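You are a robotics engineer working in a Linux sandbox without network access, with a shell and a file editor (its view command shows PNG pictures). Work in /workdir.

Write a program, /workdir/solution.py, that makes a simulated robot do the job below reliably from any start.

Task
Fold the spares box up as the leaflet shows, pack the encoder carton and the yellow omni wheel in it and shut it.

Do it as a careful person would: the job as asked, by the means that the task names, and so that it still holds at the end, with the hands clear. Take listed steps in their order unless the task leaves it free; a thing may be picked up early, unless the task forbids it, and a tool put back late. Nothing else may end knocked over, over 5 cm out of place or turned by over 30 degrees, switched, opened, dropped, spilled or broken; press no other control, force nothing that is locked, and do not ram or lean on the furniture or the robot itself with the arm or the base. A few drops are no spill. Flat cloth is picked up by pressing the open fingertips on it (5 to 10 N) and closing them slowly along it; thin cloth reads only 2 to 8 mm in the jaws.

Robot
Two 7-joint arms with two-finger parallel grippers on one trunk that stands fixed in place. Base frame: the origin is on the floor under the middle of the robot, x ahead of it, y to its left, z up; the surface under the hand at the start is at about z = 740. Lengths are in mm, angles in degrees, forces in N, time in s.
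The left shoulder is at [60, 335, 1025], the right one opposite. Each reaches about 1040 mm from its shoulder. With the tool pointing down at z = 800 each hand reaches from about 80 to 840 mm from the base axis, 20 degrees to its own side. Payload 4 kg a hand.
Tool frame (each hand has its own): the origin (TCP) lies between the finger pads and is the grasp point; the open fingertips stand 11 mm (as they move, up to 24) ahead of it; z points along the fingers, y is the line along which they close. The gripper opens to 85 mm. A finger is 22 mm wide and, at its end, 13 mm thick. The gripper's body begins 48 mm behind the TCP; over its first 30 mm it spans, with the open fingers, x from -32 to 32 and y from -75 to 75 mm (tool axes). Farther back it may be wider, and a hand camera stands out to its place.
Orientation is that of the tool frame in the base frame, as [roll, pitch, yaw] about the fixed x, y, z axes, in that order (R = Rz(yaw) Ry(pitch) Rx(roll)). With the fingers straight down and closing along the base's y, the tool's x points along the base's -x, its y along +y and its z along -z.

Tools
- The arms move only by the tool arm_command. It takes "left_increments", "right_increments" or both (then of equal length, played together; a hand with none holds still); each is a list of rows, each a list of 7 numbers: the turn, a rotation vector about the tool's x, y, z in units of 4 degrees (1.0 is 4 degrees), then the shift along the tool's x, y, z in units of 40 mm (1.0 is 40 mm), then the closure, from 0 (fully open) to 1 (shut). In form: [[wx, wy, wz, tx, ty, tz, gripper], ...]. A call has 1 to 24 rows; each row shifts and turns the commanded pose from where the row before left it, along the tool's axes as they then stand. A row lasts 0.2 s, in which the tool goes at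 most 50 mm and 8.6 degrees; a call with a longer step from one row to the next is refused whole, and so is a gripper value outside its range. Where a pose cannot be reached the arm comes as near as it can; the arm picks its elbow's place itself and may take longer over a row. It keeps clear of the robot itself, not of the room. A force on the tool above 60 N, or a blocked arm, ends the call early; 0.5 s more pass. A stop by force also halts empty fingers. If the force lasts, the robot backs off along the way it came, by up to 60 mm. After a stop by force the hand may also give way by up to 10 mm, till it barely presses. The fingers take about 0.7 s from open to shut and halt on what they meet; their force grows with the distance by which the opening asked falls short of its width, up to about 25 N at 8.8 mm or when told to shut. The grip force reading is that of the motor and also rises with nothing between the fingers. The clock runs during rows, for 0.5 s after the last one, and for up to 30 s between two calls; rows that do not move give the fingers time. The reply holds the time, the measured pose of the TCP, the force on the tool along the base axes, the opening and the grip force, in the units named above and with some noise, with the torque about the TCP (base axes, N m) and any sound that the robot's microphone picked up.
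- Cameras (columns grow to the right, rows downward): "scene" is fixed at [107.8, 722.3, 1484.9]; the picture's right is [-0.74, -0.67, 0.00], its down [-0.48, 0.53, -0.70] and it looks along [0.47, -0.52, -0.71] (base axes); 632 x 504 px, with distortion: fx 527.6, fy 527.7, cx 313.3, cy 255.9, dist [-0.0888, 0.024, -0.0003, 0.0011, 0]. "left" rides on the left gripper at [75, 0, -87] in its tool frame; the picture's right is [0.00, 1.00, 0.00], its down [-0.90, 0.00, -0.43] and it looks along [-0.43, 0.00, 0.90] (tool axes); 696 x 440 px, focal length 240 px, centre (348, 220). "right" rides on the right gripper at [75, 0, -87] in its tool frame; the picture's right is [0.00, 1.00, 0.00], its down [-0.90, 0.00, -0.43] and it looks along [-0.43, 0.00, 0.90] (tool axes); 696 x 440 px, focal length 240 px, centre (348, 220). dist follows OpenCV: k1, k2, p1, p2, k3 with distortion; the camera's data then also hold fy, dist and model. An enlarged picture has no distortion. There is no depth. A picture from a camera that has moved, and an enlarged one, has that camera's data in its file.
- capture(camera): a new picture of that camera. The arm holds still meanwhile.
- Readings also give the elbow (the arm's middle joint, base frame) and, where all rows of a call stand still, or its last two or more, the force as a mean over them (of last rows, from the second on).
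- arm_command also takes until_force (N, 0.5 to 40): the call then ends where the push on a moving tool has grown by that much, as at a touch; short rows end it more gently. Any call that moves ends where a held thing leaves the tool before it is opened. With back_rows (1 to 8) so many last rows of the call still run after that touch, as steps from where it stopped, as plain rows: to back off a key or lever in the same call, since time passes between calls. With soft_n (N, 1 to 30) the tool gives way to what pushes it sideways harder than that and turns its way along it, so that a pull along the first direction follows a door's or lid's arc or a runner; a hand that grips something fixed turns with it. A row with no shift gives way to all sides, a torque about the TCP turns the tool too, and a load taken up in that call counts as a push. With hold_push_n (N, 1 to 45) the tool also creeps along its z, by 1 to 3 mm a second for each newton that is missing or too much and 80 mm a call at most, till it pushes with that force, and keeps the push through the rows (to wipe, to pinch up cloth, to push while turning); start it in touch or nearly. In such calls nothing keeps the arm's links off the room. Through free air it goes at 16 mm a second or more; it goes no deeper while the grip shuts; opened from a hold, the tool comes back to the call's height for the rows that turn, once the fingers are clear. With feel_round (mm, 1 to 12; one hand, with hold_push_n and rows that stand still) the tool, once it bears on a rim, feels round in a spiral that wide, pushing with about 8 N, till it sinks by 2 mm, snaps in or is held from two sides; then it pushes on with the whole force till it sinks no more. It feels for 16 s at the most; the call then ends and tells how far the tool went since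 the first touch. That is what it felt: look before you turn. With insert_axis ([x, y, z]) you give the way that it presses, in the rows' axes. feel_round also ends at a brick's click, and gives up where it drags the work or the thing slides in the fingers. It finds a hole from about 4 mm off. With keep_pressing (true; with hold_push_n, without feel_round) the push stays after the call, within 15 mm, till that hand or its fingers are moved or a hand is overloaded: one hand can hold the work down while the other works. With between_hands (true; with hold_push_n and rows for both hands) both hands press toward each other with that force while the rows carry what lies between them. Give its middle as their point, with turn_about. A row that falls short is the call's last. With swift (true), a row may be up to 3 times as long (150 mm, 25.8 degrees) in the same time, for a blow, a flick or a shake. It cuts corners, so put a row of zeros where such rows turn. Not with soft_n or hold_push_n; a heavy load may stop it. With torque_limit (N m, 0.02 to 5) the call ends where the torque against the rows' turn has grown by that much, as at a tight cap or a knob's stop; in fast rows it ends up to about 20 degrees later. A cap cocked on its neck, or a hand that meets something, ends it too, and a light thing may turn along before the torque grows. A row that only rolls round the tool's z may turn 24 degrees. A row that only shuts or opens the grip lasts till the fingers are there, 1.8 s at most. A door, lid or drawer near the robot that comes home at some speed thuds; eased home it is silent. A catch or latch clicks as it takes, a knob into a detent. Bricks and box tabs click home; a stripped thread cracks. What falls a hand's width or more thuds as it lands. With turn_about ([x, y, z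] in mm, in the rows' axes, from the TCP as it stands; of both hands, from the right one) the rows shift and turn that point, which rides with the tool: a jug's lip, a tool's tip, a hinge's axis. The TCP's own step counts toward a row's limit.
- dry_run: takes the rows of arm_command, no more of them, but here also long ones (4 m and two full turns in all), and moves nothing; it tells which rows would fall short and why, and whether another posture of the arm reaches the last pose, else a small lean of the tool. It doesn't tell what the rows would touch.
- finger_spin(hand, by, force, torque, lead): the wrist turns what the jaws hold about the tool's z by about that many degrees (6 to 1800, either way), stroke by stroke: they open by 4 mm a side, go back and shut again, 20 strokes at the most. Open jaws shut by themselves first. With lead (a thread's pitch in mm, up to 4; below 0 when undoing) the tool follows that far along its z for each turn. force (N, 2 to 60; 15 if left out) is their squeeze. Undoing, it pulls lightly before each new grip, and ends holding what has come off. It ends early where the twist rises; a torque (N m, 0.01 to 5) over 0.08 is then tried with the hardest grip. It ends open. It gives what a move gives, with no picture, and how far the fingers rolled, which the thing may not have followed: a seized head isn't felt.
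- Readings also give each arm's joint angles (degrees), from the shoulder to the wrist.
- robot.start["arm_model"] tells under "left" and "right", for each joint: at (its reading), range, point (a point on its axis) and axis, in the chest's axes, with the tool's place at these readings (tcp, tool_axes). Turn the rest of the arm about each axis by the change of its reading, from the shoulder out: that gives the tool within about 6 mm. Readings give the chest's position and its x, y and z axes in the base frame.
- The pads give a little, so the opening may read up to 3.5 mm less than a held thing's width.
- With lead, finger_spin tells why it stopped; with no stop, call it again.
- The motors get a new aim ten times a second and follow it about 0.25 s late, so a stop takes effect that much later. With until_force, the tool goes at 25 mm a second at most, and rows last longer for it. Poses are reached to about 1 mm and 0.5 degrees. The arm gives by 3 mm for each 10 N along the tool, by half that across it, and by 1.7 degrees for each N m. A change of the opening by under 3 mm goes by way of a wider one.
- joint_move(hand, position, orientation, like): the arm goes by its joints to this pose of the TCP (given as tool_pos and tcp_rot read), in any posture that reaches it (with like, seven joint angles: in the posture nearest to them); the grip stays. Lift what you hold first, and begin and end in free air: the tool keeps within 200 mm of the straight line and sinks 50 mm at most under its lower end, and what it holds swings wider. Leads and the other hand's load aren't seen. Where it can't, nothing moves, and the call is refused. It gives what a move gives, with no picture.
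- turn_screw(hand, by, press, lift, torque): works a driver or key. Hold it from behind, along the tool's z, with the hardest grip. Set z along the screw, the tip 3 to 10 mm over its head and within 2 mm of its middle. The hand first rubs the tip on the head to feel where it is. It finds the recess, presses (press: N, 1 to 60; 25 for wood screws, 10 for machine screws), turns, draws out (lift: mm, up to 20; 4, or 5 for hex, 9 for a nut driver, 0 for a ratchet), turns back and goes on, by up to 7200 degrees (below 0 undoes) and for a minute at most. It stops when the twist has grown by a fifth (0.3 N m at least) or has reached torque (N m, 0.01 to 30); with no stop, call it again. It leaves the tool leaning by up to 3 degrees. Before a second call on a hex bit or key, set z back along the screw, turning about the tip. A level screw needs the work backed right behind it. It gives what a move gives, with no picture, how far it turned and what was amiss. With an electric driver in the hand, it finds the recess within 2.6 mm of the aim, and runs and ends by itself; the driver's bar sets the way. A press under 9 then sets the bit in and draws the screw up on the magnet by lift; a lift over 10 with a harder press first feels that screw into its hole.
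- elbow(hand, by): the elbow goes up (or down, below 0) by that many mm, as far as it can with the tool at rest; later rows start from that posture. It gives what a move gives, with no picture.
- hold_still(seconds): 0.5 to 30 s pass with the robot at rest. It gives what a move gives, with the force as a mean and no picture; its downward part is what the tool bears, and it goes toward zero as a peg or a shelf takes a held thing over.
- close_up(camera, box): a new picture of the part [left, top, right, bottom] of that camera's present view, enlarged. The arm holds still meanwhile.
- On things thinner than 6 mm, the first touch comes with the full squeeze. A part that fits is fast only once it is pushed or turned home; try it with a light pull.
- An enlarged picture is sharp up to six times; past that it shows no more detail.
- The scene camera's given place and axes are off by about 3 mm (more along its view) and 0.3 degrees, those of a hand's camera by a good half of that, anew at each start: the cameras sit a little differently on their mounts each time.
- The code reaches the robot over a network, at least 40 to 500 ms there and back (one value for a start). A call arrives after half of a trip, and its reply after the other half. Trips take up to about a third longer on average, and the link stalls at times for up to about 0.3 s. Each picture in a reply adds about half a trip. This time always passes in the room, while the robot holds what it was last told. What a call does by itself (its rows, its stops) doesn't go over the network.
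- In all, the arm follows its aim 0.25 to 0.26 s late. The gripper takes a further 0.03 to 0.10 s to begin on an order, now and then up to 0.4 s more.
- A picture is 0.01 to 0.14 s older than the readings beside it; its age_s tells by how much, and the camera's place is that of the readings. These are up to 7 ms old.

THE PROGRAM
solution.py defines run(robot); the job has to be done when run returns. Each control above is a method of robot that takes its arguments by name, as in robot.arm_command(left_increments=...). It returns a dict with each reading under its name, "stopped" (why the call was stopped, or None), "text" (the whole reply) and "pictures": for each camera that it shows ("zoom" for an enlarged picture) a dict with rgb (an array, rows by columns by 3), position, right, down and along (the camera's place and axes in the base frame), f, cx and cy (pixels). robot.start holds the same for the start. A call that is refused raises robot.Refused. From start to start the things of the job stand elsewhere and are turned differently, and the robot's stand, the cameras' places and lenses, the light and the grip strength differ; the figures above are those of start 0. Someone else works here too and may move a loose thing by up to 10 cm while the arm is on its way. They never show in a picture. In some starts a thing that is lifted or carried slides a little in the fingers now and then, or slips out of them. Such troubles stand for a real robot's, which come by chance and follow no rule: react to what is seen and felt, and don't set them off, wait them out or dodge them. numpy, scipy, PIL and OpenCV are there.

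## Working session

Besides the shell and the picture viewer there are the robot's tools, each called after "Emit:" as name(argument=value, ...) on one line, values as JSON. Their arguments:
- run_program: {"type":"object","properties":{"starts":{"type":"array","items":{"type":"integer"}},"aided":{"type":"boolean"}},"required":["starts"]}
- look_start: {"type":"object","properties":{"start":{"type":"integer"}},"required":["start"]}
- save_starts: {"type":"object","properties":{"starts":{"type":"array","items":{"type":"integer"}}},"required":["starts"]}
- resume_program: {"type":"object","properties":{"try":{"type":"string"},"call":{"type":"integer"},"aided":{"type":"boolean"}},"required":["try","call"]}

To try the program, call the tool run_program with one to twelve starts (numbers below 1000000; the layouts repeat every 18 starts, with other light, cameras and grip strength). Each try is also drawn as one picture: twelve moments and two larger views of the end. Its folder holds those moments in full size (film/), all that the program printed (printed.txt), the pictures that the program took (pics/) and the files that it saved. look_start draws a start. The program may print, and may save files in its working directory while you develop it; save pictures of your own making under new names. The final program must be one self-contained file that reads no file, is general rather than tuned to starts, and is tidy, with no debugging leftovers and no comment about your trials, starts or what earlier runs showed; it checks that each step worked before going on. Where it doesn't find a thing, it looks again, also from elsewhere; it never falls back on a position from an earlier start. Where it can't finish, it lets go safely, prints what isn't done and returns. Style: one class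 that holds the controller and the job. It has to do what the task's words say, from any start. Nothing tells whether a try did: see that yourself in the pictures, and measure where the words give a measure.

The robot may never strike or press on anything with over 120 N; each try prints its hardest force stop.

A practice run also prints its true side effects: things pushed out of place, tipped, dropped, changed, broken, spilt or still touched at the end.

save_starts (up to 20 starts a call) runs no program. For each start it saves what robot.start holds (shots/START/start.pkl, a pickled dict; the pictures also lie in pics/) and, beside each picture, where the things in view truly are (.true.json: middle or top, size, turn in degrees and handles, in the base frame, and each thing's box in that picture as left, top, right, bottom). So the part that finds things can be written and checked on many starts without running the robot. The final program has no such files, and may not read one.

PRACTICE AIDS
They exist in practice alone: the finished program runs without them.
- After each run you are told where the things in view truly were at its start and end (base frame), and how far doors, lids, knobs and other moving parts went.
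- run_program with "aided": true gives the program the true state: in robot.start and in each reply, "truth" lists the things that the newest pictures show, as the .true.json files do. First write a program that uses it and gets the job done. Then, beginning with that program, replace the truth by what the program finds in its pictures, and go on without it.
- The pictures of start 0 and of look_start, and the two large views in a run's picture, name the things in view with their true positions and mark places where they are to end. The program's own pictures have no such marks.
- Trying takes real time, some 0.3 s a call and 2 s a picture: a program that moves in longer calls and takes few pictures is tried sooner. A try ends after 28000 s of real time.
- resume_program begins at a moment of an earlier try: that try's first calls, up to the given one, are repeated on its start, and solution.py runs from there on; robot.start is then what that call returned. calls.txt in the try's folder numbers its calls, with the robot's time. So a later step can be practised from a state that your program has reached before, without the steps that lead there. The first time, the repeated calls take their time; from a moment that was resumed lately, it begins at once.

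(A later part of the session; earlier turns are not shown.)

Emit:
run_program(starts=[69,70,71], aided=true)

```text
start 69: the program ran to its end; ended at 1011 s after 510 calls; force stops 0; side effects: none; picture: runs/069_start69/film.png
truly, at the start (base frame, mm): spares box middle [464.0, -99.0, 741.0], turned 180.0 degrees; encoder carton middle [416.0, 211.0, 749.0], turned 123.0 degrees; spares box inside top [464.0, -101.0, 743.0], turned 180.0 degrees; yellow omni wheel middle [292.0, -497.0, 748.0], turned 161.0 degrees; spares box inner wall middle [464.0, 34.0, 741.0], turned to 0.0 degrees (shut 90.0, open 0.0); spares box wall top middle [464.0, 8.0, 741.0], turned to -0.0 degrees (shut 90.0, open 0.0); spares box left front ear middle [569.0, -17.0, 741.0], turned to -0.0 degrees (shut 90.0, open 0.0); spares box front wall middle [464.0, -19.0, 741.0], turned to -0.0 degrees (shut 90.0, open 0.0); spares box left side middle [569.0, -99.0, 741.0], turned to -0.0 degrees (shut 90.0, open 0.0); spares box right front ear middle [359.0, -17.0, 741.0], turned to -0.0 degrees (shut 90.0, open 0.0); leaflet middle [787.0, -97.0, 873.0], turned -88.0 degrees; spares box right side middle [359.0, -99.0, 741.0], turned to -0.0 degrees (shut 90.0, open 0.0); spares box left back ear middle [569.0, -179.0, 741.0], turned to 0.0 degrees (shut 90.0, open 0.0); spares box back wall middle [464.0, -179.0, 741.0], turned to -0.0 degrees (shut 90.0, open 0.0); spares box right back ear middle [359.0, -179.0, 741.0], turned to 0.0 degrees (shut 90.0, open 0.0); spares box left lid wing middle [558.0, -257.0, 741.0], turned to 0.0 degrees (shut 90.0, open 0.0)
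truly, at the end (base frame, mm): spares box middle [479.0, -34.0, 741.0], turned 179.0 degrees; encoder carton middle [529.0, -40.0, 752.0], turned 89.0 degrees; spares box inside top [479.0, -36.0, 743.0], turned 179.0 degrees; yellow omni wheel middle [453.0, -1.0, 769.0], turned -177.0 degrees; orange ball middle [456.0, -405.0, 765.0], turned 106.0 degrees; ball dish middle [456.0, -405.0, 749.0], turned -77.0 degrees; spares box lid flap middle [476.0, -215.0, 847.0], turned to 48.8 degrees (shut 90.0, open 0.0); spares box right lid wing middle [402.0, -162.0, 814.0], turned to 95.7 degrees (shut 90.0, open 0.0); spares box lid middle [477.0, -171.0, 798.0], turned to 0.4 degrees (shut 90.0, open 0.0); spares box left lid wing middle [553.0, -165.0, 814.0], turned to 93.1 degrees (shut 90.0, open 0.0)
truly, parts that move: spares box inner wall turns from 90 (shut) to 0 (open) degrees: 0 at the start, 0 to 109.8 on the way, 95.7 at the end; spares box wall top turns from 90 (shut) to 0 (open) degrees: -0 at the start, -0 to 105.3 on the way, 83.3 at the end; spares box left front ear turns from 90 (shut) to 0 (open) degrees: -0 at the start, -27.8 to 154.7 on the way, 89.6 at the end; spares box front wall turns from 90 (shut) to 0 (open) degrees: -0 at the start, -0.1 to 90.5 on the way, 89.4 at the end; spares box left side turns from 90 (shut) to 0 (open) degrees: -0 at the start, -0 to 146.1 on the way, 89.3 at the end; spares box right front ear turns from 90 (shut) to 0 (open) degrees: -0 at the start, -57.7 to 158.5 on the way, 89.6 at the end; spares box right side turns from 90 (shut) to 0 (open) degrees: -0 at the start, -0 to 154.4 on the way, 90.5 at the end; spares box left back ear turns from 90 (shut) to 0 (open) degrees: 0 at the start, -27.7 to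 153.3 on the way, 84.5 at the end
Stopped: the omni wheel cannot be picked up. Not done: packing the wheel, shutting the box.

start 70: the program ran to its end; ended at 649 s after 320 calls; force stops 0; side effects: none; picture: runs/069_start70/film.png
truly, at the start (base frame, mm): spares box middle [482.0, 30.0, 741.0], turned 9.0 degrees; encoder carton middle [577.0, 352.0, 749.0], turned -125.0 degrees; spares box inside top [482.0, 31.0, 743.0], turned 9.0 degrees; yellow omni wheel middle [664.0, -135.0, 748.0], turned -31.0 degrees; spares box inner wall middle [502.0, -102.0, 741.0], turned to 0.0 degrees (shut 90.0, open 0.0); spares box wall top middle [498.0, -76.0, 741.0], turned to -0.0 degrees (shut 90.0, open 0.0); spares box front wall middle [494.0, -50.0, 741.0], turned to -0.0 degrees (shut 90.0, open 0.0); spares box right front ear middle [599.0, -36.0, 741.0], turned to -0.0 degrees (shut 90.0, open 0.0); spares box left front ear middle [391.0, -67.0, 741.0], turned to -0.0 degrees (shut 90.0, open 0.0); spares box right side middle [586.0, 46.0, 741.0], turned to -0.0 degrees (shut 90.0, open 0.0); spares box lid flap middle [448.0, 253.0, 741.0], turned to 0.0 degrees (shut 90.0, open 0.0); spares box left side middle [378.0, 14.0, 741.0], turned to -0.0 degrees (shut 90.0, open 0.0); orange ball middle [670.0, -280.0, 765.0], turned 106.0 degrees; spares box right lid wing middle [551.0, 200.0, 741.0], turned to 0.0 degrees (shut 90.0, open 0.0); spares box back wall middle [470.0, 109.0, 741.0], turned to -0.0 degrees (shut 90.0, open 0.0); ball dish middle [670.0, -280.0, 749.0], turned -77.0 degrees
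truly, at the end (base frame, mm): spares box middle [500.0, 25.0, 741.0], turned 0.0 degrees; spares box inside top [500.0, 26.0, 743.0], turned 0.0 degrees; orange ball middle [670.0, -280.0, 765.0], turned 106.0 degrees; ball dish middle [670.0, -280.0, 749.0], turned -77.0 degrees
truly, parts that move: spares box inner wall turns from 90 (shut) to 0 (open) degrees: 0 at the start, 0 to 109.3 on the way, 97.2 at the end; spares box wall top turns from 90 (shut) to 0 (open) degrees: -0 at the start, -0 to 105.7 on the way, 81.9 at the end; spares box front wall turns from 90 (shut) to 0 (open) degrees: -0 at the start, -0.1 to 90.6 on the way, 89.4 at the end; spares box right front ear turns from 90 (shut) to 0 (open) degrees: -0 at the start, -26 to 154 on the way, 89.6 at the end; spares box left front ear turns from 90 (shut) to 0 (open) degrees: -0 at the start, -45.3 to 158.6 on the way, 89.6 at the end; spares box right side turns from 90 (shut) to 0 (open) degrees: -0 at the start, -0 to 145.5 on the way, 89.4 at the end; spares box lid flap turns from 90 (shut) to 0 (open) degrees: 0 at the start, 0 to 108 on the way, 85.9 at the end; spares box left side turns from 90 (shut) to 0 (open) degrees: -0 at the start, -0 to 150.9 on the way, 89.9 at the end
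The box is folded, packed and shut.

start 71: the program ran to its end; ended at 438 s after 212 calls; force stops 0; side effects: none; picture: runs/069_start71/film.png
truly, at the start (base frame, mm): spares box middle [351.0, -14.0, 741.0], turned -28.0 degrees; encoder carton middle [327.0, 329.0, 749.0], turned 38.0 degrees; spares box inside top [352.0, -13.0, 743.0], turned -28.0 degrees; yellow omni wheel middle [371.0, -307.0, 748.0], turned -48.0 degrees; spares box lid flap middle [456.0, 185.0, 741.0], turned to 0.0 degrees (shut 90.0, open 0.0); spares box right lid wing middle [508.0, 82.0, 741.0], turned to 0.0 degrees (shut 90.0, open 0.0); spares box lid middle [423.0, 123.0, 741.0], turned to -0.0 degrees (shut 90.0, open 0.0); spares box left lid wing middle [342.0, 169.0, 741.0], turned to 0.0 degrees (shut 90.0, open 0.0); spares box back wall middle [388.0, 57.0, 741.0], turned to -0.0 degrees (shut 90.0, open 0.0); spares box right back ear middle [481.0, 7.0, 741.0], turned to 0.0 degrees (shut 90.0, open 0.0); spares box right front ear middle [406.0, -136.0, 741.0], turned to -0.0 degrees (shut 90.0, open 0.0); orange ball middle [609.0, -372.0, 765.0], turned 87.0 degrees; spares box right side middle [444.0, -63.0, 741.0], turned to -0.0 degrees (shut 90.0, open 0.0); spares box left back ear middle [295.0, 105.0, 741.0], turned to 0.0 degrees (shut 90.0, open 0.0); ball dish middle [609.0, -372.0, 749.0], turned -96.0 degrees; leaflet middle [766.0, 4.0, 873.0], turned -90.0 degrees
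truly, at the end (base frame, mm): spares box middle [468.0, 0.0, 742.0], turned 2.0 degrees; encoder carton middle [303.0, -206.0, 749.0], turned 37.0 degrees; spares box inside top [468.0, 2.0, 743.0], turned 2.0 degrees; yellow omni wheel middle [371.0, -307.0, 748.0], turned -48.0 degrees; orange ball middle [609.0, -372.0, 765.0], turned 87.0 degrees; ball dish middle [609.0, -372.0, 749.0], turned -96.0 degrees; spares box lid flap middle [461.0, 226.0, 742.0], turned to -0.0 degrees (shut 90.0, open 0.0); duct tape middle [780.0, 450.0, 764.0], turned -90.0 degrees; spares box lid middle [464.0, 156.0, 742.0], turned to -0.0 degrees (shut 90.0, open 0.0); spares box left lid wing middle [370.0, 155.0, 742.0], turned to 0.0 degrees (shut 90.0, open 0.0); sticky notes middle [790.0, -550.0, 745.0], turned -76.0 degrees
truly, parts that move: spares box lid flap turns from 90 (shut) to 0 (open) degrees: 0 at the start, 0 to 0 on the way, -0 at the end; spares box right lid wing turns from 90 (shut) to 0 (open) degrees: 0 at the start, 0 to 0 on the way, 0 at the end; spares box lid turns from 90 (shut) to 0 (open) degrees: -0 at the start, -0.7 to -0 on the way, -0 at the end; spares box left lid wing turns from 90 (shut) to 0 (open) degrees: 0 at the start, 0 to 0.1 on the way, 0 at the end; spares box back wall turns from 90 (shut) to 0 (open) degrees: -0 at the start, -0.1 to 3.4 on the way, 0 at the end; spares box right back ear turns from 90 (shut) to 0 (open) degrees: 0 at the start, -26.7 to 155.4 on the way, 84.3 at the end; spares box right front ear turns from 90 (shut) to 0 (open) degrees: -0 at the start, -26.7 to 155 on the way, 84.4 at the end; spares box right side turns from 90 (shut) to 0 (open) degrees: -0 at the start, -0 to 145.7 on the way, 85.7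 at the end
Stopped: it does not stay as it should. Not done: locking the front wall, folding the wings and the flap, raising the back wall, packing the carton, packing the wheel, shutting the box.
```

```bash
cd /workdir && ls runs | tail -8 && cat runs/069_start71/log.txt | tail -60
```

```text
067_start71
068_start66
068_start69
068_start70
068_start71
069_start69
069_start70
069_start71
== step 0 lay_out from call 0
10 plan [350.5 -12.7  62.3] [380.3  -6.4  76.1] [470.   0.  90.] 0.0
13 42s flat [355.5 -13.7  62.4] err [4.5 0.3 0.4]
19 54s flat [464.2   5.   90.8] err [ 4.2  2.  -0.2]
19 plan [464.2   5.   90.8] [464.2   5.   90.8] [464.2   5.   90.8] 0.1
22 encoder carton [328.8 330.9  37.4  39.9] ([327.0, 329.0, 749.0], 38.0) [-131.1  327.7]
32 encoder carton [ 305.3 -203.5   37.    37.5] ([303.0, -206.0, 749.0], 37.0) [-161.7 -206.4]
32 encoder carton [ 305.3 -203.5   37.    37.5] ([303.0, -206.0, 749.0], 37.0) [-161.7 -206.4]
32 plan [464.2   5.   90.8] [464.2   5.   90.8] [464.2   5.   90.8] 0.1
38 89s cal [461.3   3.5  90.8] err [ 1.3  0.5 -0.2]
    [ 0.7  1.1  1.8 -0.2  0.  -0.1 -1.5  0.3  0.7 -0.1  0.1 -0. ]
== step 1 fold_sides from call 38
45 108s look 0.02 [470.4   2.5  92.3] err [0.4 1.5 0.3]
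52 125s look 0.04 [470.4   2.5  92.3] err [0.4 1.5 0.3] S-=90/89 E--=-26/-26 E-+=-50/-26
61 140s look 0.02 [467.5   1.7  91.5] err [ 0.5  0.7 -0.5]
68 158s look 0.04 [467.8   2.   91.9] err [ 0.8  1.  -0.1] S+=86/85 E+-=-12/-11 E++=-12/-11
== step 2 fold_ears from call 68
78 180s look 0.04 [468.2   3.8  91.9] err [ 0.2  1.8 -0.1] E+-=83/84
83 192s look 0.04 [468.4   3.4  92. ] err [0.4 1.4 0. ] E--=84/86
92 214s look 0.03 [468.3   3.1  92. ] err [ 1.3  1.1 -0. ] E++=87/85
97 226s look 0.02 [469.    3.2  92.1] err [1.  1.2 0.1] E-+=86/85
== step 3 fold_front from call 97
105 246s look 0.04 [468.8   2.2  91.9] err [ 0.8  1.2 -0.1]
109 258s look 0.07 [469.4   3.   91.9] err [ 0.4  2.  -0.1]
117 277s look 0.03 [469.5   3.5  91.7] err [ 0.5  2.5 -0.3] front=29/31 top=32 inner=26/2
133 308s look 0.04 [470.7  -0.6  91.6] err [1.7 1.4 0.6] front=21/51 top=80/21 inner=54/72
RETRY lock_front () 1
159 350s look 0.04 [471.   -0.2  91.5] err [1.  1.8 0.5] front=21/52 top=94/31 inner=64/73
RETRY lock_front () 2
182 388s look 0.04 [472.2   0.6  91.7] err [2.2 2.6 0.7] front=22/52 top=92/31 inner=64/73
RETRY lock_front () 3
204 423s look 0.04 [471.8   0.6  91.9] err [ 0.8  2.6 -0.1] front=23/52 top=93/31 inner=60/73
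cpu 34.474379749
```

```bash
cd /workdir && sed -n 1,420p dev/main.py
```

```text
"""Folds the spares box, packs the encoder carton and the omni wheel in it and shuts it.

Lengths are in mm, angles in degrees, forces in N. The box frame has its origin on the table under
the middle of the floor panel; v points to the lid, u across it and away from the robot, z up.
"""
import re
from contextlib import suppress
from itertools import product

import cv2
import numpy as np
from scipy import ndimage
from scipy.spatial.transform import Rotation

SIDE = {'left': 1, 'right': -1}
SHOULDER = {hand: np.array([60, 335 * k]) for hand, k in SIDE.items()}
STAY = (None, None, None)
OPEN = 85.0
CARD = 3.0
CAMERA_OUT = 75.0
POSE = ['x', 'y', 'heading']
CELL = 5.0
MAP_X, MAP_Y = np.arange(50, 1050, CELL), np.arange(-850, 850, CELL)
CELLS = np.stack(np.meshgrid(MAP_X, MAP_Y, indexing='ij'), axis=-1)

# length, width, and the two heights between which a thing has its full outline
CARTON, WHEEL = 'encoder carton', 'omni wheel'
GOODS = {CARTON: (66, 40, 1, 18), WHEEL: (56, 56, 8, 14)}


def cs(angle):
    return np.array([np.cos(np.radians(angle)), np.sin(np.radians(angle))])


def wrap(angle, period=360):
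    return (angle + period / 2) % period - period / 2


def mirrored(half):
    return half + [(-u, v) for u, v in half[::-1]]


def blank_panels():
    """The flat blank as name: (parent, point on the hinge, azimuth from the hinge outward, outline)."""
    panels = {
        'floor': (None, (0, 0), 0, mirrored([(81.5, -56.5), (81.5, 56.5)])),
        'front': ('floor', (0, -56.5), -90, mirrored([(82.5, -103.5), (82.5, -56.5)])),
        'top': ('front', (0, -103.5), -90, mirrored([(79, -110.4), (82.5, -103.5)])),
        'inner': ('top', (0, -110.4), -90, mirrored([(76, -157.8), (79, -110.4)])),
        'back': ('floor', (0, 56.5), 90, mirrored([(81.5, 56.5), (81.5, 103.5)])),
        'lid': ('back', (0, 103.5), 90, mirrored([(77.5, 103.5), (77.5, 206.5)])),
        'flap': ('lid', (0, 206.5), 90, mirrored([(72, 206.5), (60, 245)])),
    }
    for su in (1, -1):
        side = [(81.5, -53.3), (128.5, -53.3), (128.5, 53.3), (81.5, 53.3)]
        wing = [(77, 110), (83, 111), (93, 117), (101, 125), (116, 152), (116, 184), (77, 198.5)]
        panels['side', su] = ('floor', (su * 81.5, 0), 90 - 90 * su, np.array(side) * (su, 1))
        panels['wing', su] = ('lid', (su * 77, 0), 90 - 90 * su, np.array(wing) * (su, 1))
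        for sv, end in ((-1, 113.5), (1, 107)):
            ear = [(84.5, 53.3), (126.5, 53.3), (126.5, end - 20), (116.5, end), (84.5, end)]
            panels['ear', su, sv] = (('side', su), (0, sv * 53.3), 90 * sv, np.array(ear) * (su, sv))
    return panels


def cut_edges(name):
    """The edges of a panel that are no hinge, as (corner, next corner, outward normal)."""
    outline = np.array(PANELS[name][3], float)
    hinges = [(at, cs(az)) for key, (parent, at, az, _) in PANELS.items() if parent and name in (key, parent)]
    edges = []
    for i, a in enumerate(outline):
        j = (i + 1) % len(outline)
        middle, along = (a + outline[j]) / 2, outline[j] - a
        normal = np.array([along[1], -along[0]]) / np.hypot(*along)
        if all(abs((middle - at) @ out) > 1 for at, out in hinges):
            edges.append((i, j, normal * np.sign(normal @ (middle - outline.mean(0)))))
    return edges


def rim(corners, count):
    """Points spread along a closed outline."""
    ring = np.array(corners + corners[:1], float)
    run = np.r_[0, np.cumsum(np.hypot(*np.diff(ring, axis=0).T))]
    return np.column_stack([np.interp(np.linspace(0, run[-1], count), run, axis) for axis in ring.T])


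PANELS = blank_panels()
CUT_EDGES = {name: cut_edges(name) for name in PANELS}
LOCKED = {'front': 89.4, 'top': 81, 'inner': 98, ('side', 1): 89.7, ('side', -1): 89.7,
          ('ear', 1, -1): 89.6, ('ear', -1, -1): 89.6}
MOUNT = {(hand, k): 2.0 if k < 3 else 0.2 for hand in SIDE for k in range(6)}
# the state of box and cameras, and about how much of each part moves the picture by a pixel
PER_PIXEL = {'x': 0.7, 'y': 0.7, 'heading': 0.3, **dict.fromkeys(PANELS, 1.6),
             **{(hand, k): 0.8 if k < 3 else 0.2 for hand, k in MOUNT}}
BLANK_RIM = rim(mirrored([(76, -159), (80, -114), (118, -114), (128, -90), (128, 88), (116, 108), (116, 184),
                          (76, 202), (60, 245)]), 80)
# what blank and fingers cover during the folding
WORK_RIM = rim(mirrored([(25, -190), (80, -162), (150, -108), (162, -35), (150, 40), (150, 190), (62, 248),
                         (20, 278)]), 80)
WORK_AREA = np.concatenate([WORK_RIM, 0.7 * WORK_RIM[::2], 0.35 * WORK_RIM[::4]])


def fingers_down(azimuth):
    """Tool axes with the fingers straight down and the camera at that azimuth."""
    x, z = np.array([*cs(azimuth), 0]), np.array([0, 0, -1.0])
    return np.column_stack([x, np.cross(z, x), z])


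def leaning(lean, azimuth):
    """Tool axes with the hand's body leaning toward `lean` by as many degrees as that vector is long."""
    return Rotation.from_rotvec([-lean[1], lean[0], 0], degrees=True).as_matrix() @ fingers_down(azimuth)


def lean_and_azimuth(axes, hand):
    """The inverse of leaning(); the azimuth is counted inside the range of that hand's wrist."""
    body = -axes[:, 2]
    lean = body[:2] / max(np.hypot(*body[:2]), 1e-9) * np.degrees(np.arccos(np.clip(body[2], -1, 1)))
    x = Rotation.from_rotvec([lean[1], -lean[0], 0], degrees=True).apply(axes[:, 0])
    middle = -37 * SIDE[hand]
    return np.array([*lean, middle + wrap(np.degrees(np.arctan2(x[1], x[0])) - middle)])


def tip_ahead(width):
    """How far the fingertips stand ahead of the TCP at an opening."""
    return np.sqrt(57.15 ** 2 - (width / 2 - 5.2) ** 2) - 32.2


def placed(points, poses):
    """Points of the flat blank on the table, for poses [..., (x, y, heading)]."""
    poses = np.asarray(poses, float)[..., None, :]
    c, s = cs(poses[..., 2])
    u, v = np.asarray(points, float).T
    return np.stack([poses[..., 0] + u * s + v * c, poses[..., 1] - u * c + v * s], axis=-1)


def moved(pose, other):
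    """How far the blank's rim moves from one pose to another."""
    return np.abs(placed(BLANK_RIM, pose) - placed(BLANK_RIM, other)).max()


def lookup(field, points):
    """The values of a table map at points [..., (x, y)]."""
    index = np.rint((np.asarray(points) - CELLS[0, 0]) / CELL).astype(int)
    return field[index[..., 0].clip(0, len(MAP_X) - 1), index[..., 1].clip(0, len(MAP_Y) - 1)]


def footprint(points):
    """The map cells inside the convex hull of some points."""
    mask = np.zeros(CELLS.shape[:2], np.uint8)
    index = np.rint((np.reshape(points, (-1, 2)) - CELLS[0, 0]) / CELL).astype(np.int32)
    return cv2.fillConvexPoly(mask, cv2.convexHull(index[:, ::-1].copy()), 1) > 0


def clearance(taken):
    """Each map cell's distance from the taken cells; below zero inside them."""
    return CELL * (ndimage.distance_transform_edt(~taken) - ndimage.distance_transform_edt(taken))


class Trouble(Exception):
    """A step did not go as planned."""


class BoxPacker:
    def __init__(self, robot):
        self.robot = robot
        self.readings = dict(robot.start)
        self.aim = {}
        for hand in SIDE:
            self.take_aim(hand, OPEN)
        self.table = 740.0
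        self.table_colour = {}
        self.goods = {}
        self.carrying = self.dropped = False
        self.flip = 1
        self.front_hand = self.lid_hand = None
        self.bent = []
        self.held = None
        self.attempt = 0
        self.clicks = 0
        self.clear_z = 110
        self.on_top = self.room = None
        self.state = dict.fromkeys(PER_PIXEL, 0.0)

    # ------------------------------------------------------------------ arms

    def call(self, tool, **arguments):
        reply = getattr(self.robot, tool)(**arguments)
        self.readings.update(reply)
        self.clicks += reply['text'].count('click')
        return reply

    def measured(self, hand):
        axes = Rotation.from_euler('xyz', self.readings[hand + '_tcp_rot'], degrees=True).as_matrix()
        return np.array(self.readings[hand + '_tool_pos'], float), axes

    def take_aim(self, hand, width=None):
        self.aim[hand] = (*self.measured(hand), self.aim[hand][2] if width is None else width)

    def correct_aim(self, hand):
        """In free air, part of what the hand misses its aim by is a lasting offset."""
        position, axes, width = self.aim[hand]
        missed = self.measured(hand)[0] - position
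        if np.linalg.norm(self.readings[hand + '_wrist_force']) < 1.5 and np.linalg.norm(missed) < 4:
            self.aim[hand] = (position + 0.4 * missed, axes, width)

    def spread(self, hand, way, step):
        """Fills a way of (position, axes, opening) with poses one row apart; None keeps what was."""
        position, axes, width = self.aim[hand]
        turn = lean_and_azimuth(axes, hand)
        path = []
        for goal, goal_axes, goal_width in way:
            goal = position if goal is None else goal
            goal_turn = turn if goal_axes is None else lean_and_azimuth(goal_axes, hand)
            width = width if goal_width is None else goal_width
            rows = max(1, np.linalg.norm(goal - position) / step, np.linalg.norm(goal_turn - turn) / 7.6)
            for t in np.linspace(0, 1, int(np.ceil(rows - 1e-6)) + 1)[1:]:
                between = turn + t * (goal_turn - turn)
                path.append((position + t * (goal - position), leaning(between[:2], between[2]), width))
            position, turn = goal, goal_turn
        return path

    def rows(self, hand, path):
        position, axes, _ = self.aim[hand]
        rows = []
        for goal, goal_axes, width in path:
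            turn = Rotation.from_matrix(axes.T @ goal_axes).as_rotvec(degrees=True)
            rows.append([float(x) for x in (*turn / 4, *axes.T @ (goal - position) / 40,
                                            np.clip(1 - width / OPEN, 0, 1))])
            position, axes = goal, goal_axes
        return rows

    def move_both(self, ways, step=40, restarts=4, **options):
        """Takes each hand along its way, at most `step` mm a row, and returns the last reply."""
        paths = {hand: self.spread(hand, way, step) for hand, way in ways.items()}
        count = max(map(len, paths.values()))
        paths = {hand: path + path[-1:] * (count - len(path)) for hand, path in paths.items()}
        for first in range(0, count, 24):
            parts = {hand: path[first:first + 24] for hand, path in paths.items()}
            rows = {hand + '_increments': self.rows(hand, part) for hand, part in parts.items()}
            reply = self.call('arm_command', **rows, **options)
            self.aim.update({hand: part[-1] for hand, part in parts.items()})
            why = reply['stopped'] or ('out of reach' if 'out of reach' in reply['text'] else None)
            if why is None:
                for hand in paths:
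                    self.correct_aim(hand)
                continue
            self.after_stop(paths)
            # half-open fingers that leave the card can read as a lost grip, and a pinning hand can be jolted
            lost = 'left the tool' in why
            elsewhere = any(f'({hand} hand)' in why for hand in SIDE if hand not in paths)
            if restarts and (elsewhere or lost and not self.carrying):
                row = re.search(r'in row (\d+)', reply['text'])
                done = first + (int(row.group(1)) if row else 1)
                return self.move_both({hand: path[done:] or path[-1:] for hand, path in paths.items()},
                                      step, restarts - 1, **options)
            if 'until_force' in options and reply['stopped'] and not lost:
                break
            raise Trouble(why)
        return reply

    def after_stop(self, moving):
        """A stop leaves both hands aiming where they are, so one that pins the box has to press anew."""
        aims = dict(self.aim)
        for hand in SIDE:
            self.take_aim(hand)
        if self.held and self.held[0] not in moving:
            self.move(self.held[0], [aims[self.held[0]], STAY], 8)

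    def move(self, hand, way, step=40, **options):
        return self.move_both({hand: way}, step, **options)

    def upright(self, x, y, z, azimuth, width=OPEN):
        """The pose with the fingers straight down and their tips z over the table at (x, y)."""
        return np.array([x, y, self.table + z + tip_ahead(width)]), fingers_down(azimuth), width

    def raised(self, hand, z):
        """The hand's pose, lifted so that its TCP is at least z over the table, and drawn in to stay in reach."""
        position, axes, width = self.aim[hand]
        height, out = max(position[2], self.table + z), position[:2] - SHOULDER[hand]
        out *= min(1, np.sqrt(732 ** 2 - (height - 680) ** 2) / np.linalg.norm(out))
        return np.array([*SHOULDER[hand] + out, height]), axes, width

    def rise(self, hand, z=None):
        z = z or self.clear_z
        if self.aim[hand][0][2] < self.table + z - 2:
            self.move(hand, [self.raised(hand, z)])
            self.take_aim(hand)

    def stand_aside(self, hand):
        self.rise(hand, 190)
        self.move(hand, [self.upright(420, SIDE[hand] * 520, 230, SIDE[hand] * 90)])

    def press(self, hand, pose_at, z, push):
        """Sets the fingers down on a face z over the table and presses with about that force."""
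        self.move(hand, [pose_at(z + 87), pose_at(z + 7)])
        depth = push / 2.4
        for _ in range(4):
            self.move(hand, [pose_at(z - depth), STAY, STAY], 8)
            missing = push - self.readings[hand + '_mean force'][2]
            if missing < 0.15 * push:
                return
            depth += missing / 2.2
        raise Trouble('the fingers found nothing to press on')

    # ------------------------------------------------------------- box frame

    def box_frame(self, state=None):
        state = state or self.state
        c, s = cs(state['heading'])
        axes = np.array([[self.flip * s, c, 0], [-self.flip * c, s, 0], [0, 0, 1]])
        return np.array([state['x'], state['y'], self.table]), axes

    def box_pose(self):
        return np.array([self.state[key] for key in POSE])

    def in_box(self, xy):
        origin, axes = self.box_frame()
        return axes[:2, :2].T @ (xy - origin[:2])

    def pose(self, tip, camera, lean=(0, 0), width=0, pad=None, x=0):
        """The hand's pose with a point of its fingertips at `tip`, all in the box frame.

        camera: the azimuth at which the hand camera stands out; lean: where the hand's body leans;
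        pad: the azimuth of the finger whose inner edge is meant (else the middle between the fingers);
        x: the point's place across the finger, toward the camera.
        """
        origin, axes = self.box_frame()
        flat = axes[:2, :2]
        outward = flat @ cs(camera)
        tool = leaning(flat @ lean, np.degrees(np.arctan2(outward[1], outward[0])))
        y = 0 if pad is None else np.sign(tool[:2, 1] @ flat @ cs(pad)) * width / 2
        return origin + axes @ tip - tool @ (x, y, tip_ahead(width)), tool, width

    def pad_tip(self, hand, pad):
        """Where the inner edge of the fingertip at azimuth `pad` is, in the box frame."""
        origin, axes = self.box_frame()
        position, tool = self.measured(hand)
        width = self.readings[hand + '_width']
        y = np.sign(tool[:2, 1] @ axes[:2, :2] @ cs(pad)) * width / 2
        return axes.T @ (position + tool @ (0, y, tip_ahead(width)) - origin)

    def force(self, hand):
        return self.box_frame()[1].T @ self.readings[hand + '_mean force']

    # ---------------------------------------------------------------- seeing

    def shoot(self, hand):
        """A picture of the hand's camera, with its colours as log ratios to the table's."""
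        view = dict(self.call('capture', camera=hand)['pictures'][hand], hand=hand)
        level = np.log(cv2.GaussianBlur(view['rgb'].astype(np.float32), (0, 0), 0.7) + 2)
        colour = np.dstack([level[..., 0] - level[..., 2], level[..., 0] - level[..., 1], level[..., 0]])
        if hand not in self.table_colour:
            middle = (abs(CELLS[..., 0] - 460) < 150) & (abs(CELLS[..., 1]) < 550)
            seen = self.on_table(view, colour, np.nan)[middle]
            seen = seen[seen[:, 2] > np.nanpercentile(seen[:, 2], 90) - 0.4]
            self.table_colour[hand] = np.median(seen[seen[:, 0] < np.percentile(seen[:, 0], 10) + 0.15], axis=0)
        view['colour'] = colour - self.table_colour[hand]
        warm, red, light = view['colour'].transpose(2, 0, 1)
        view['brown'] = np.clip((warm - 0.1) / 0.3, 0, 1)
        view[CARTON] = (red < -0.22) & (light > -2.2)
        view[WHEEL] = (warm > 0.78) & (red < 0.3 * warm) & (light > -1.0)
        foreign = (light < -1.25 + 0.5 * (view['brown'] < 0.5) * (light < -0.95)) | view[CARTON] | (warm > 0.85)
        view['usable'] = (~ndimage.binary_dilation(foreign, iterations=2)).astype(np.float32)
        return view

    def camera(self, view, state=None):
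        """The camera's place and axes, corrected for how it sits on its mount."""
        error = np.array([(state or self.state)[view['hand'], k] for k in range(6)])
        axes = np.column_stack([view['right'], view['down'], view['along']])
        return view['position'] + axes @ error[:3], axes @ Rotation.from_rotvec(error[3:], degrees=True).as_matrix()

    def project(self, view, points):
        position, axes = self.camera(view)
        local = (points - position) @ axes
        return local[..., :2] / np.maximum(local[..., 2:], 1) * view['f'] + (view['cx'] - 0.5, view['cy'] - 0.5)

    def back_project(self, view, pixels, z):
        position, axes = self.camera(view)
        rays = np.c_[(pixels + 0.5 - (view['cx'], view['cy'])) / view['f'], np.ones(len(pixels))] @ axes.T
        return position[:2] + rays[:, :2] * (self.table + z - position[2]) / np.minimum(rays[:, 2:], -1e-3)

    def on_table(self, view, image, outside=0):
        """An image of that view, laid onto the table map."""
        pixels = self.project(view, np.dstack([CELLS, np.full(CELLS.shape[:2], self.table)])).astype(np.float32)
        return cv2.remap(image.astype(np.float32), pixels, None, cv2.INTER_NEAREST, borderValue=[outside] * 3)

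    def faces(self, state, eye, axes):
        """The box's faces that look toward a camera, as (corners, normal, is brown) in its axes."""
        origin, box = self.box_frame(state)
        frames = {None: (axes.T @ box, axes.T @ (origin + (0, 0, CARD / 2) - eye))}
        for name, (parent, hinge, azimuth, outline) in PANELS.items():
            out, hinge = np.array([*cs(azimuth), 0]), np.array([*hinge, 0])
            fold = cv2.Rodrigues(np.array([out[1], -out[0], 0]) * np.radians(state[name]))[0]
            turn, shift = frames[parent]
            turn, shift = frames[name] = turn @ fold, shift + turn @ (hinge - fold @ hinge)
            middle, normal = outline @ turn[:, :2].T + shift, turn[:, 2]
            inside = normal @ middle[0] < 0
            near = normal * CARD / 2 * (1 if inside else -1)
            yield middle + near, normal, inside
            for i, j, outward in CUT_EDGES[name]:
                outward = turn[:, :2] @ outward
                if outward @ middle[i] < 0:
                    yield middle[[i, j, j, i]] + np.outer([1, 1, -1, -1], near), outward, True

    def render(self, view, state, window, scale):
        """Where the view would show the card's brown, in a window (left, top, right, bottom)."""
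        size = np.rint(np.subtract(window[2:], window[:2]) * scale).astype(int)
        brown, nearness = np.zeros((2, size[1], size[0]), np.float32)
        f, centre = view['f'] * scale, (np.array([view['cx'], view['cy']]) - window[:2]) * scale - 0.5
        xs, ys = (((np.arange(n) - c) / f).astype(np.float32) for n, c in zip(size, centre))
        for corners, normal, is_brown in self.faces(state, *self.camera(view, state)):
            depth = corners[:, 2]
            if depth.min() < 10:
                continue
            pixels = corners[:, :2] / depth[:, None] * f + centre
            low = np.clip(pixels.min(0), 0, size).astype(int)
            high = np.clip(pixels.max(0) + 2, 0, size).astype(int)
            if (high <= low).any():
                continue
            cut = np.s_[low[1]:high[1], low[0]:high[0]]
            mask = np.zeros(brown[cut].shape, np.uint8)
```

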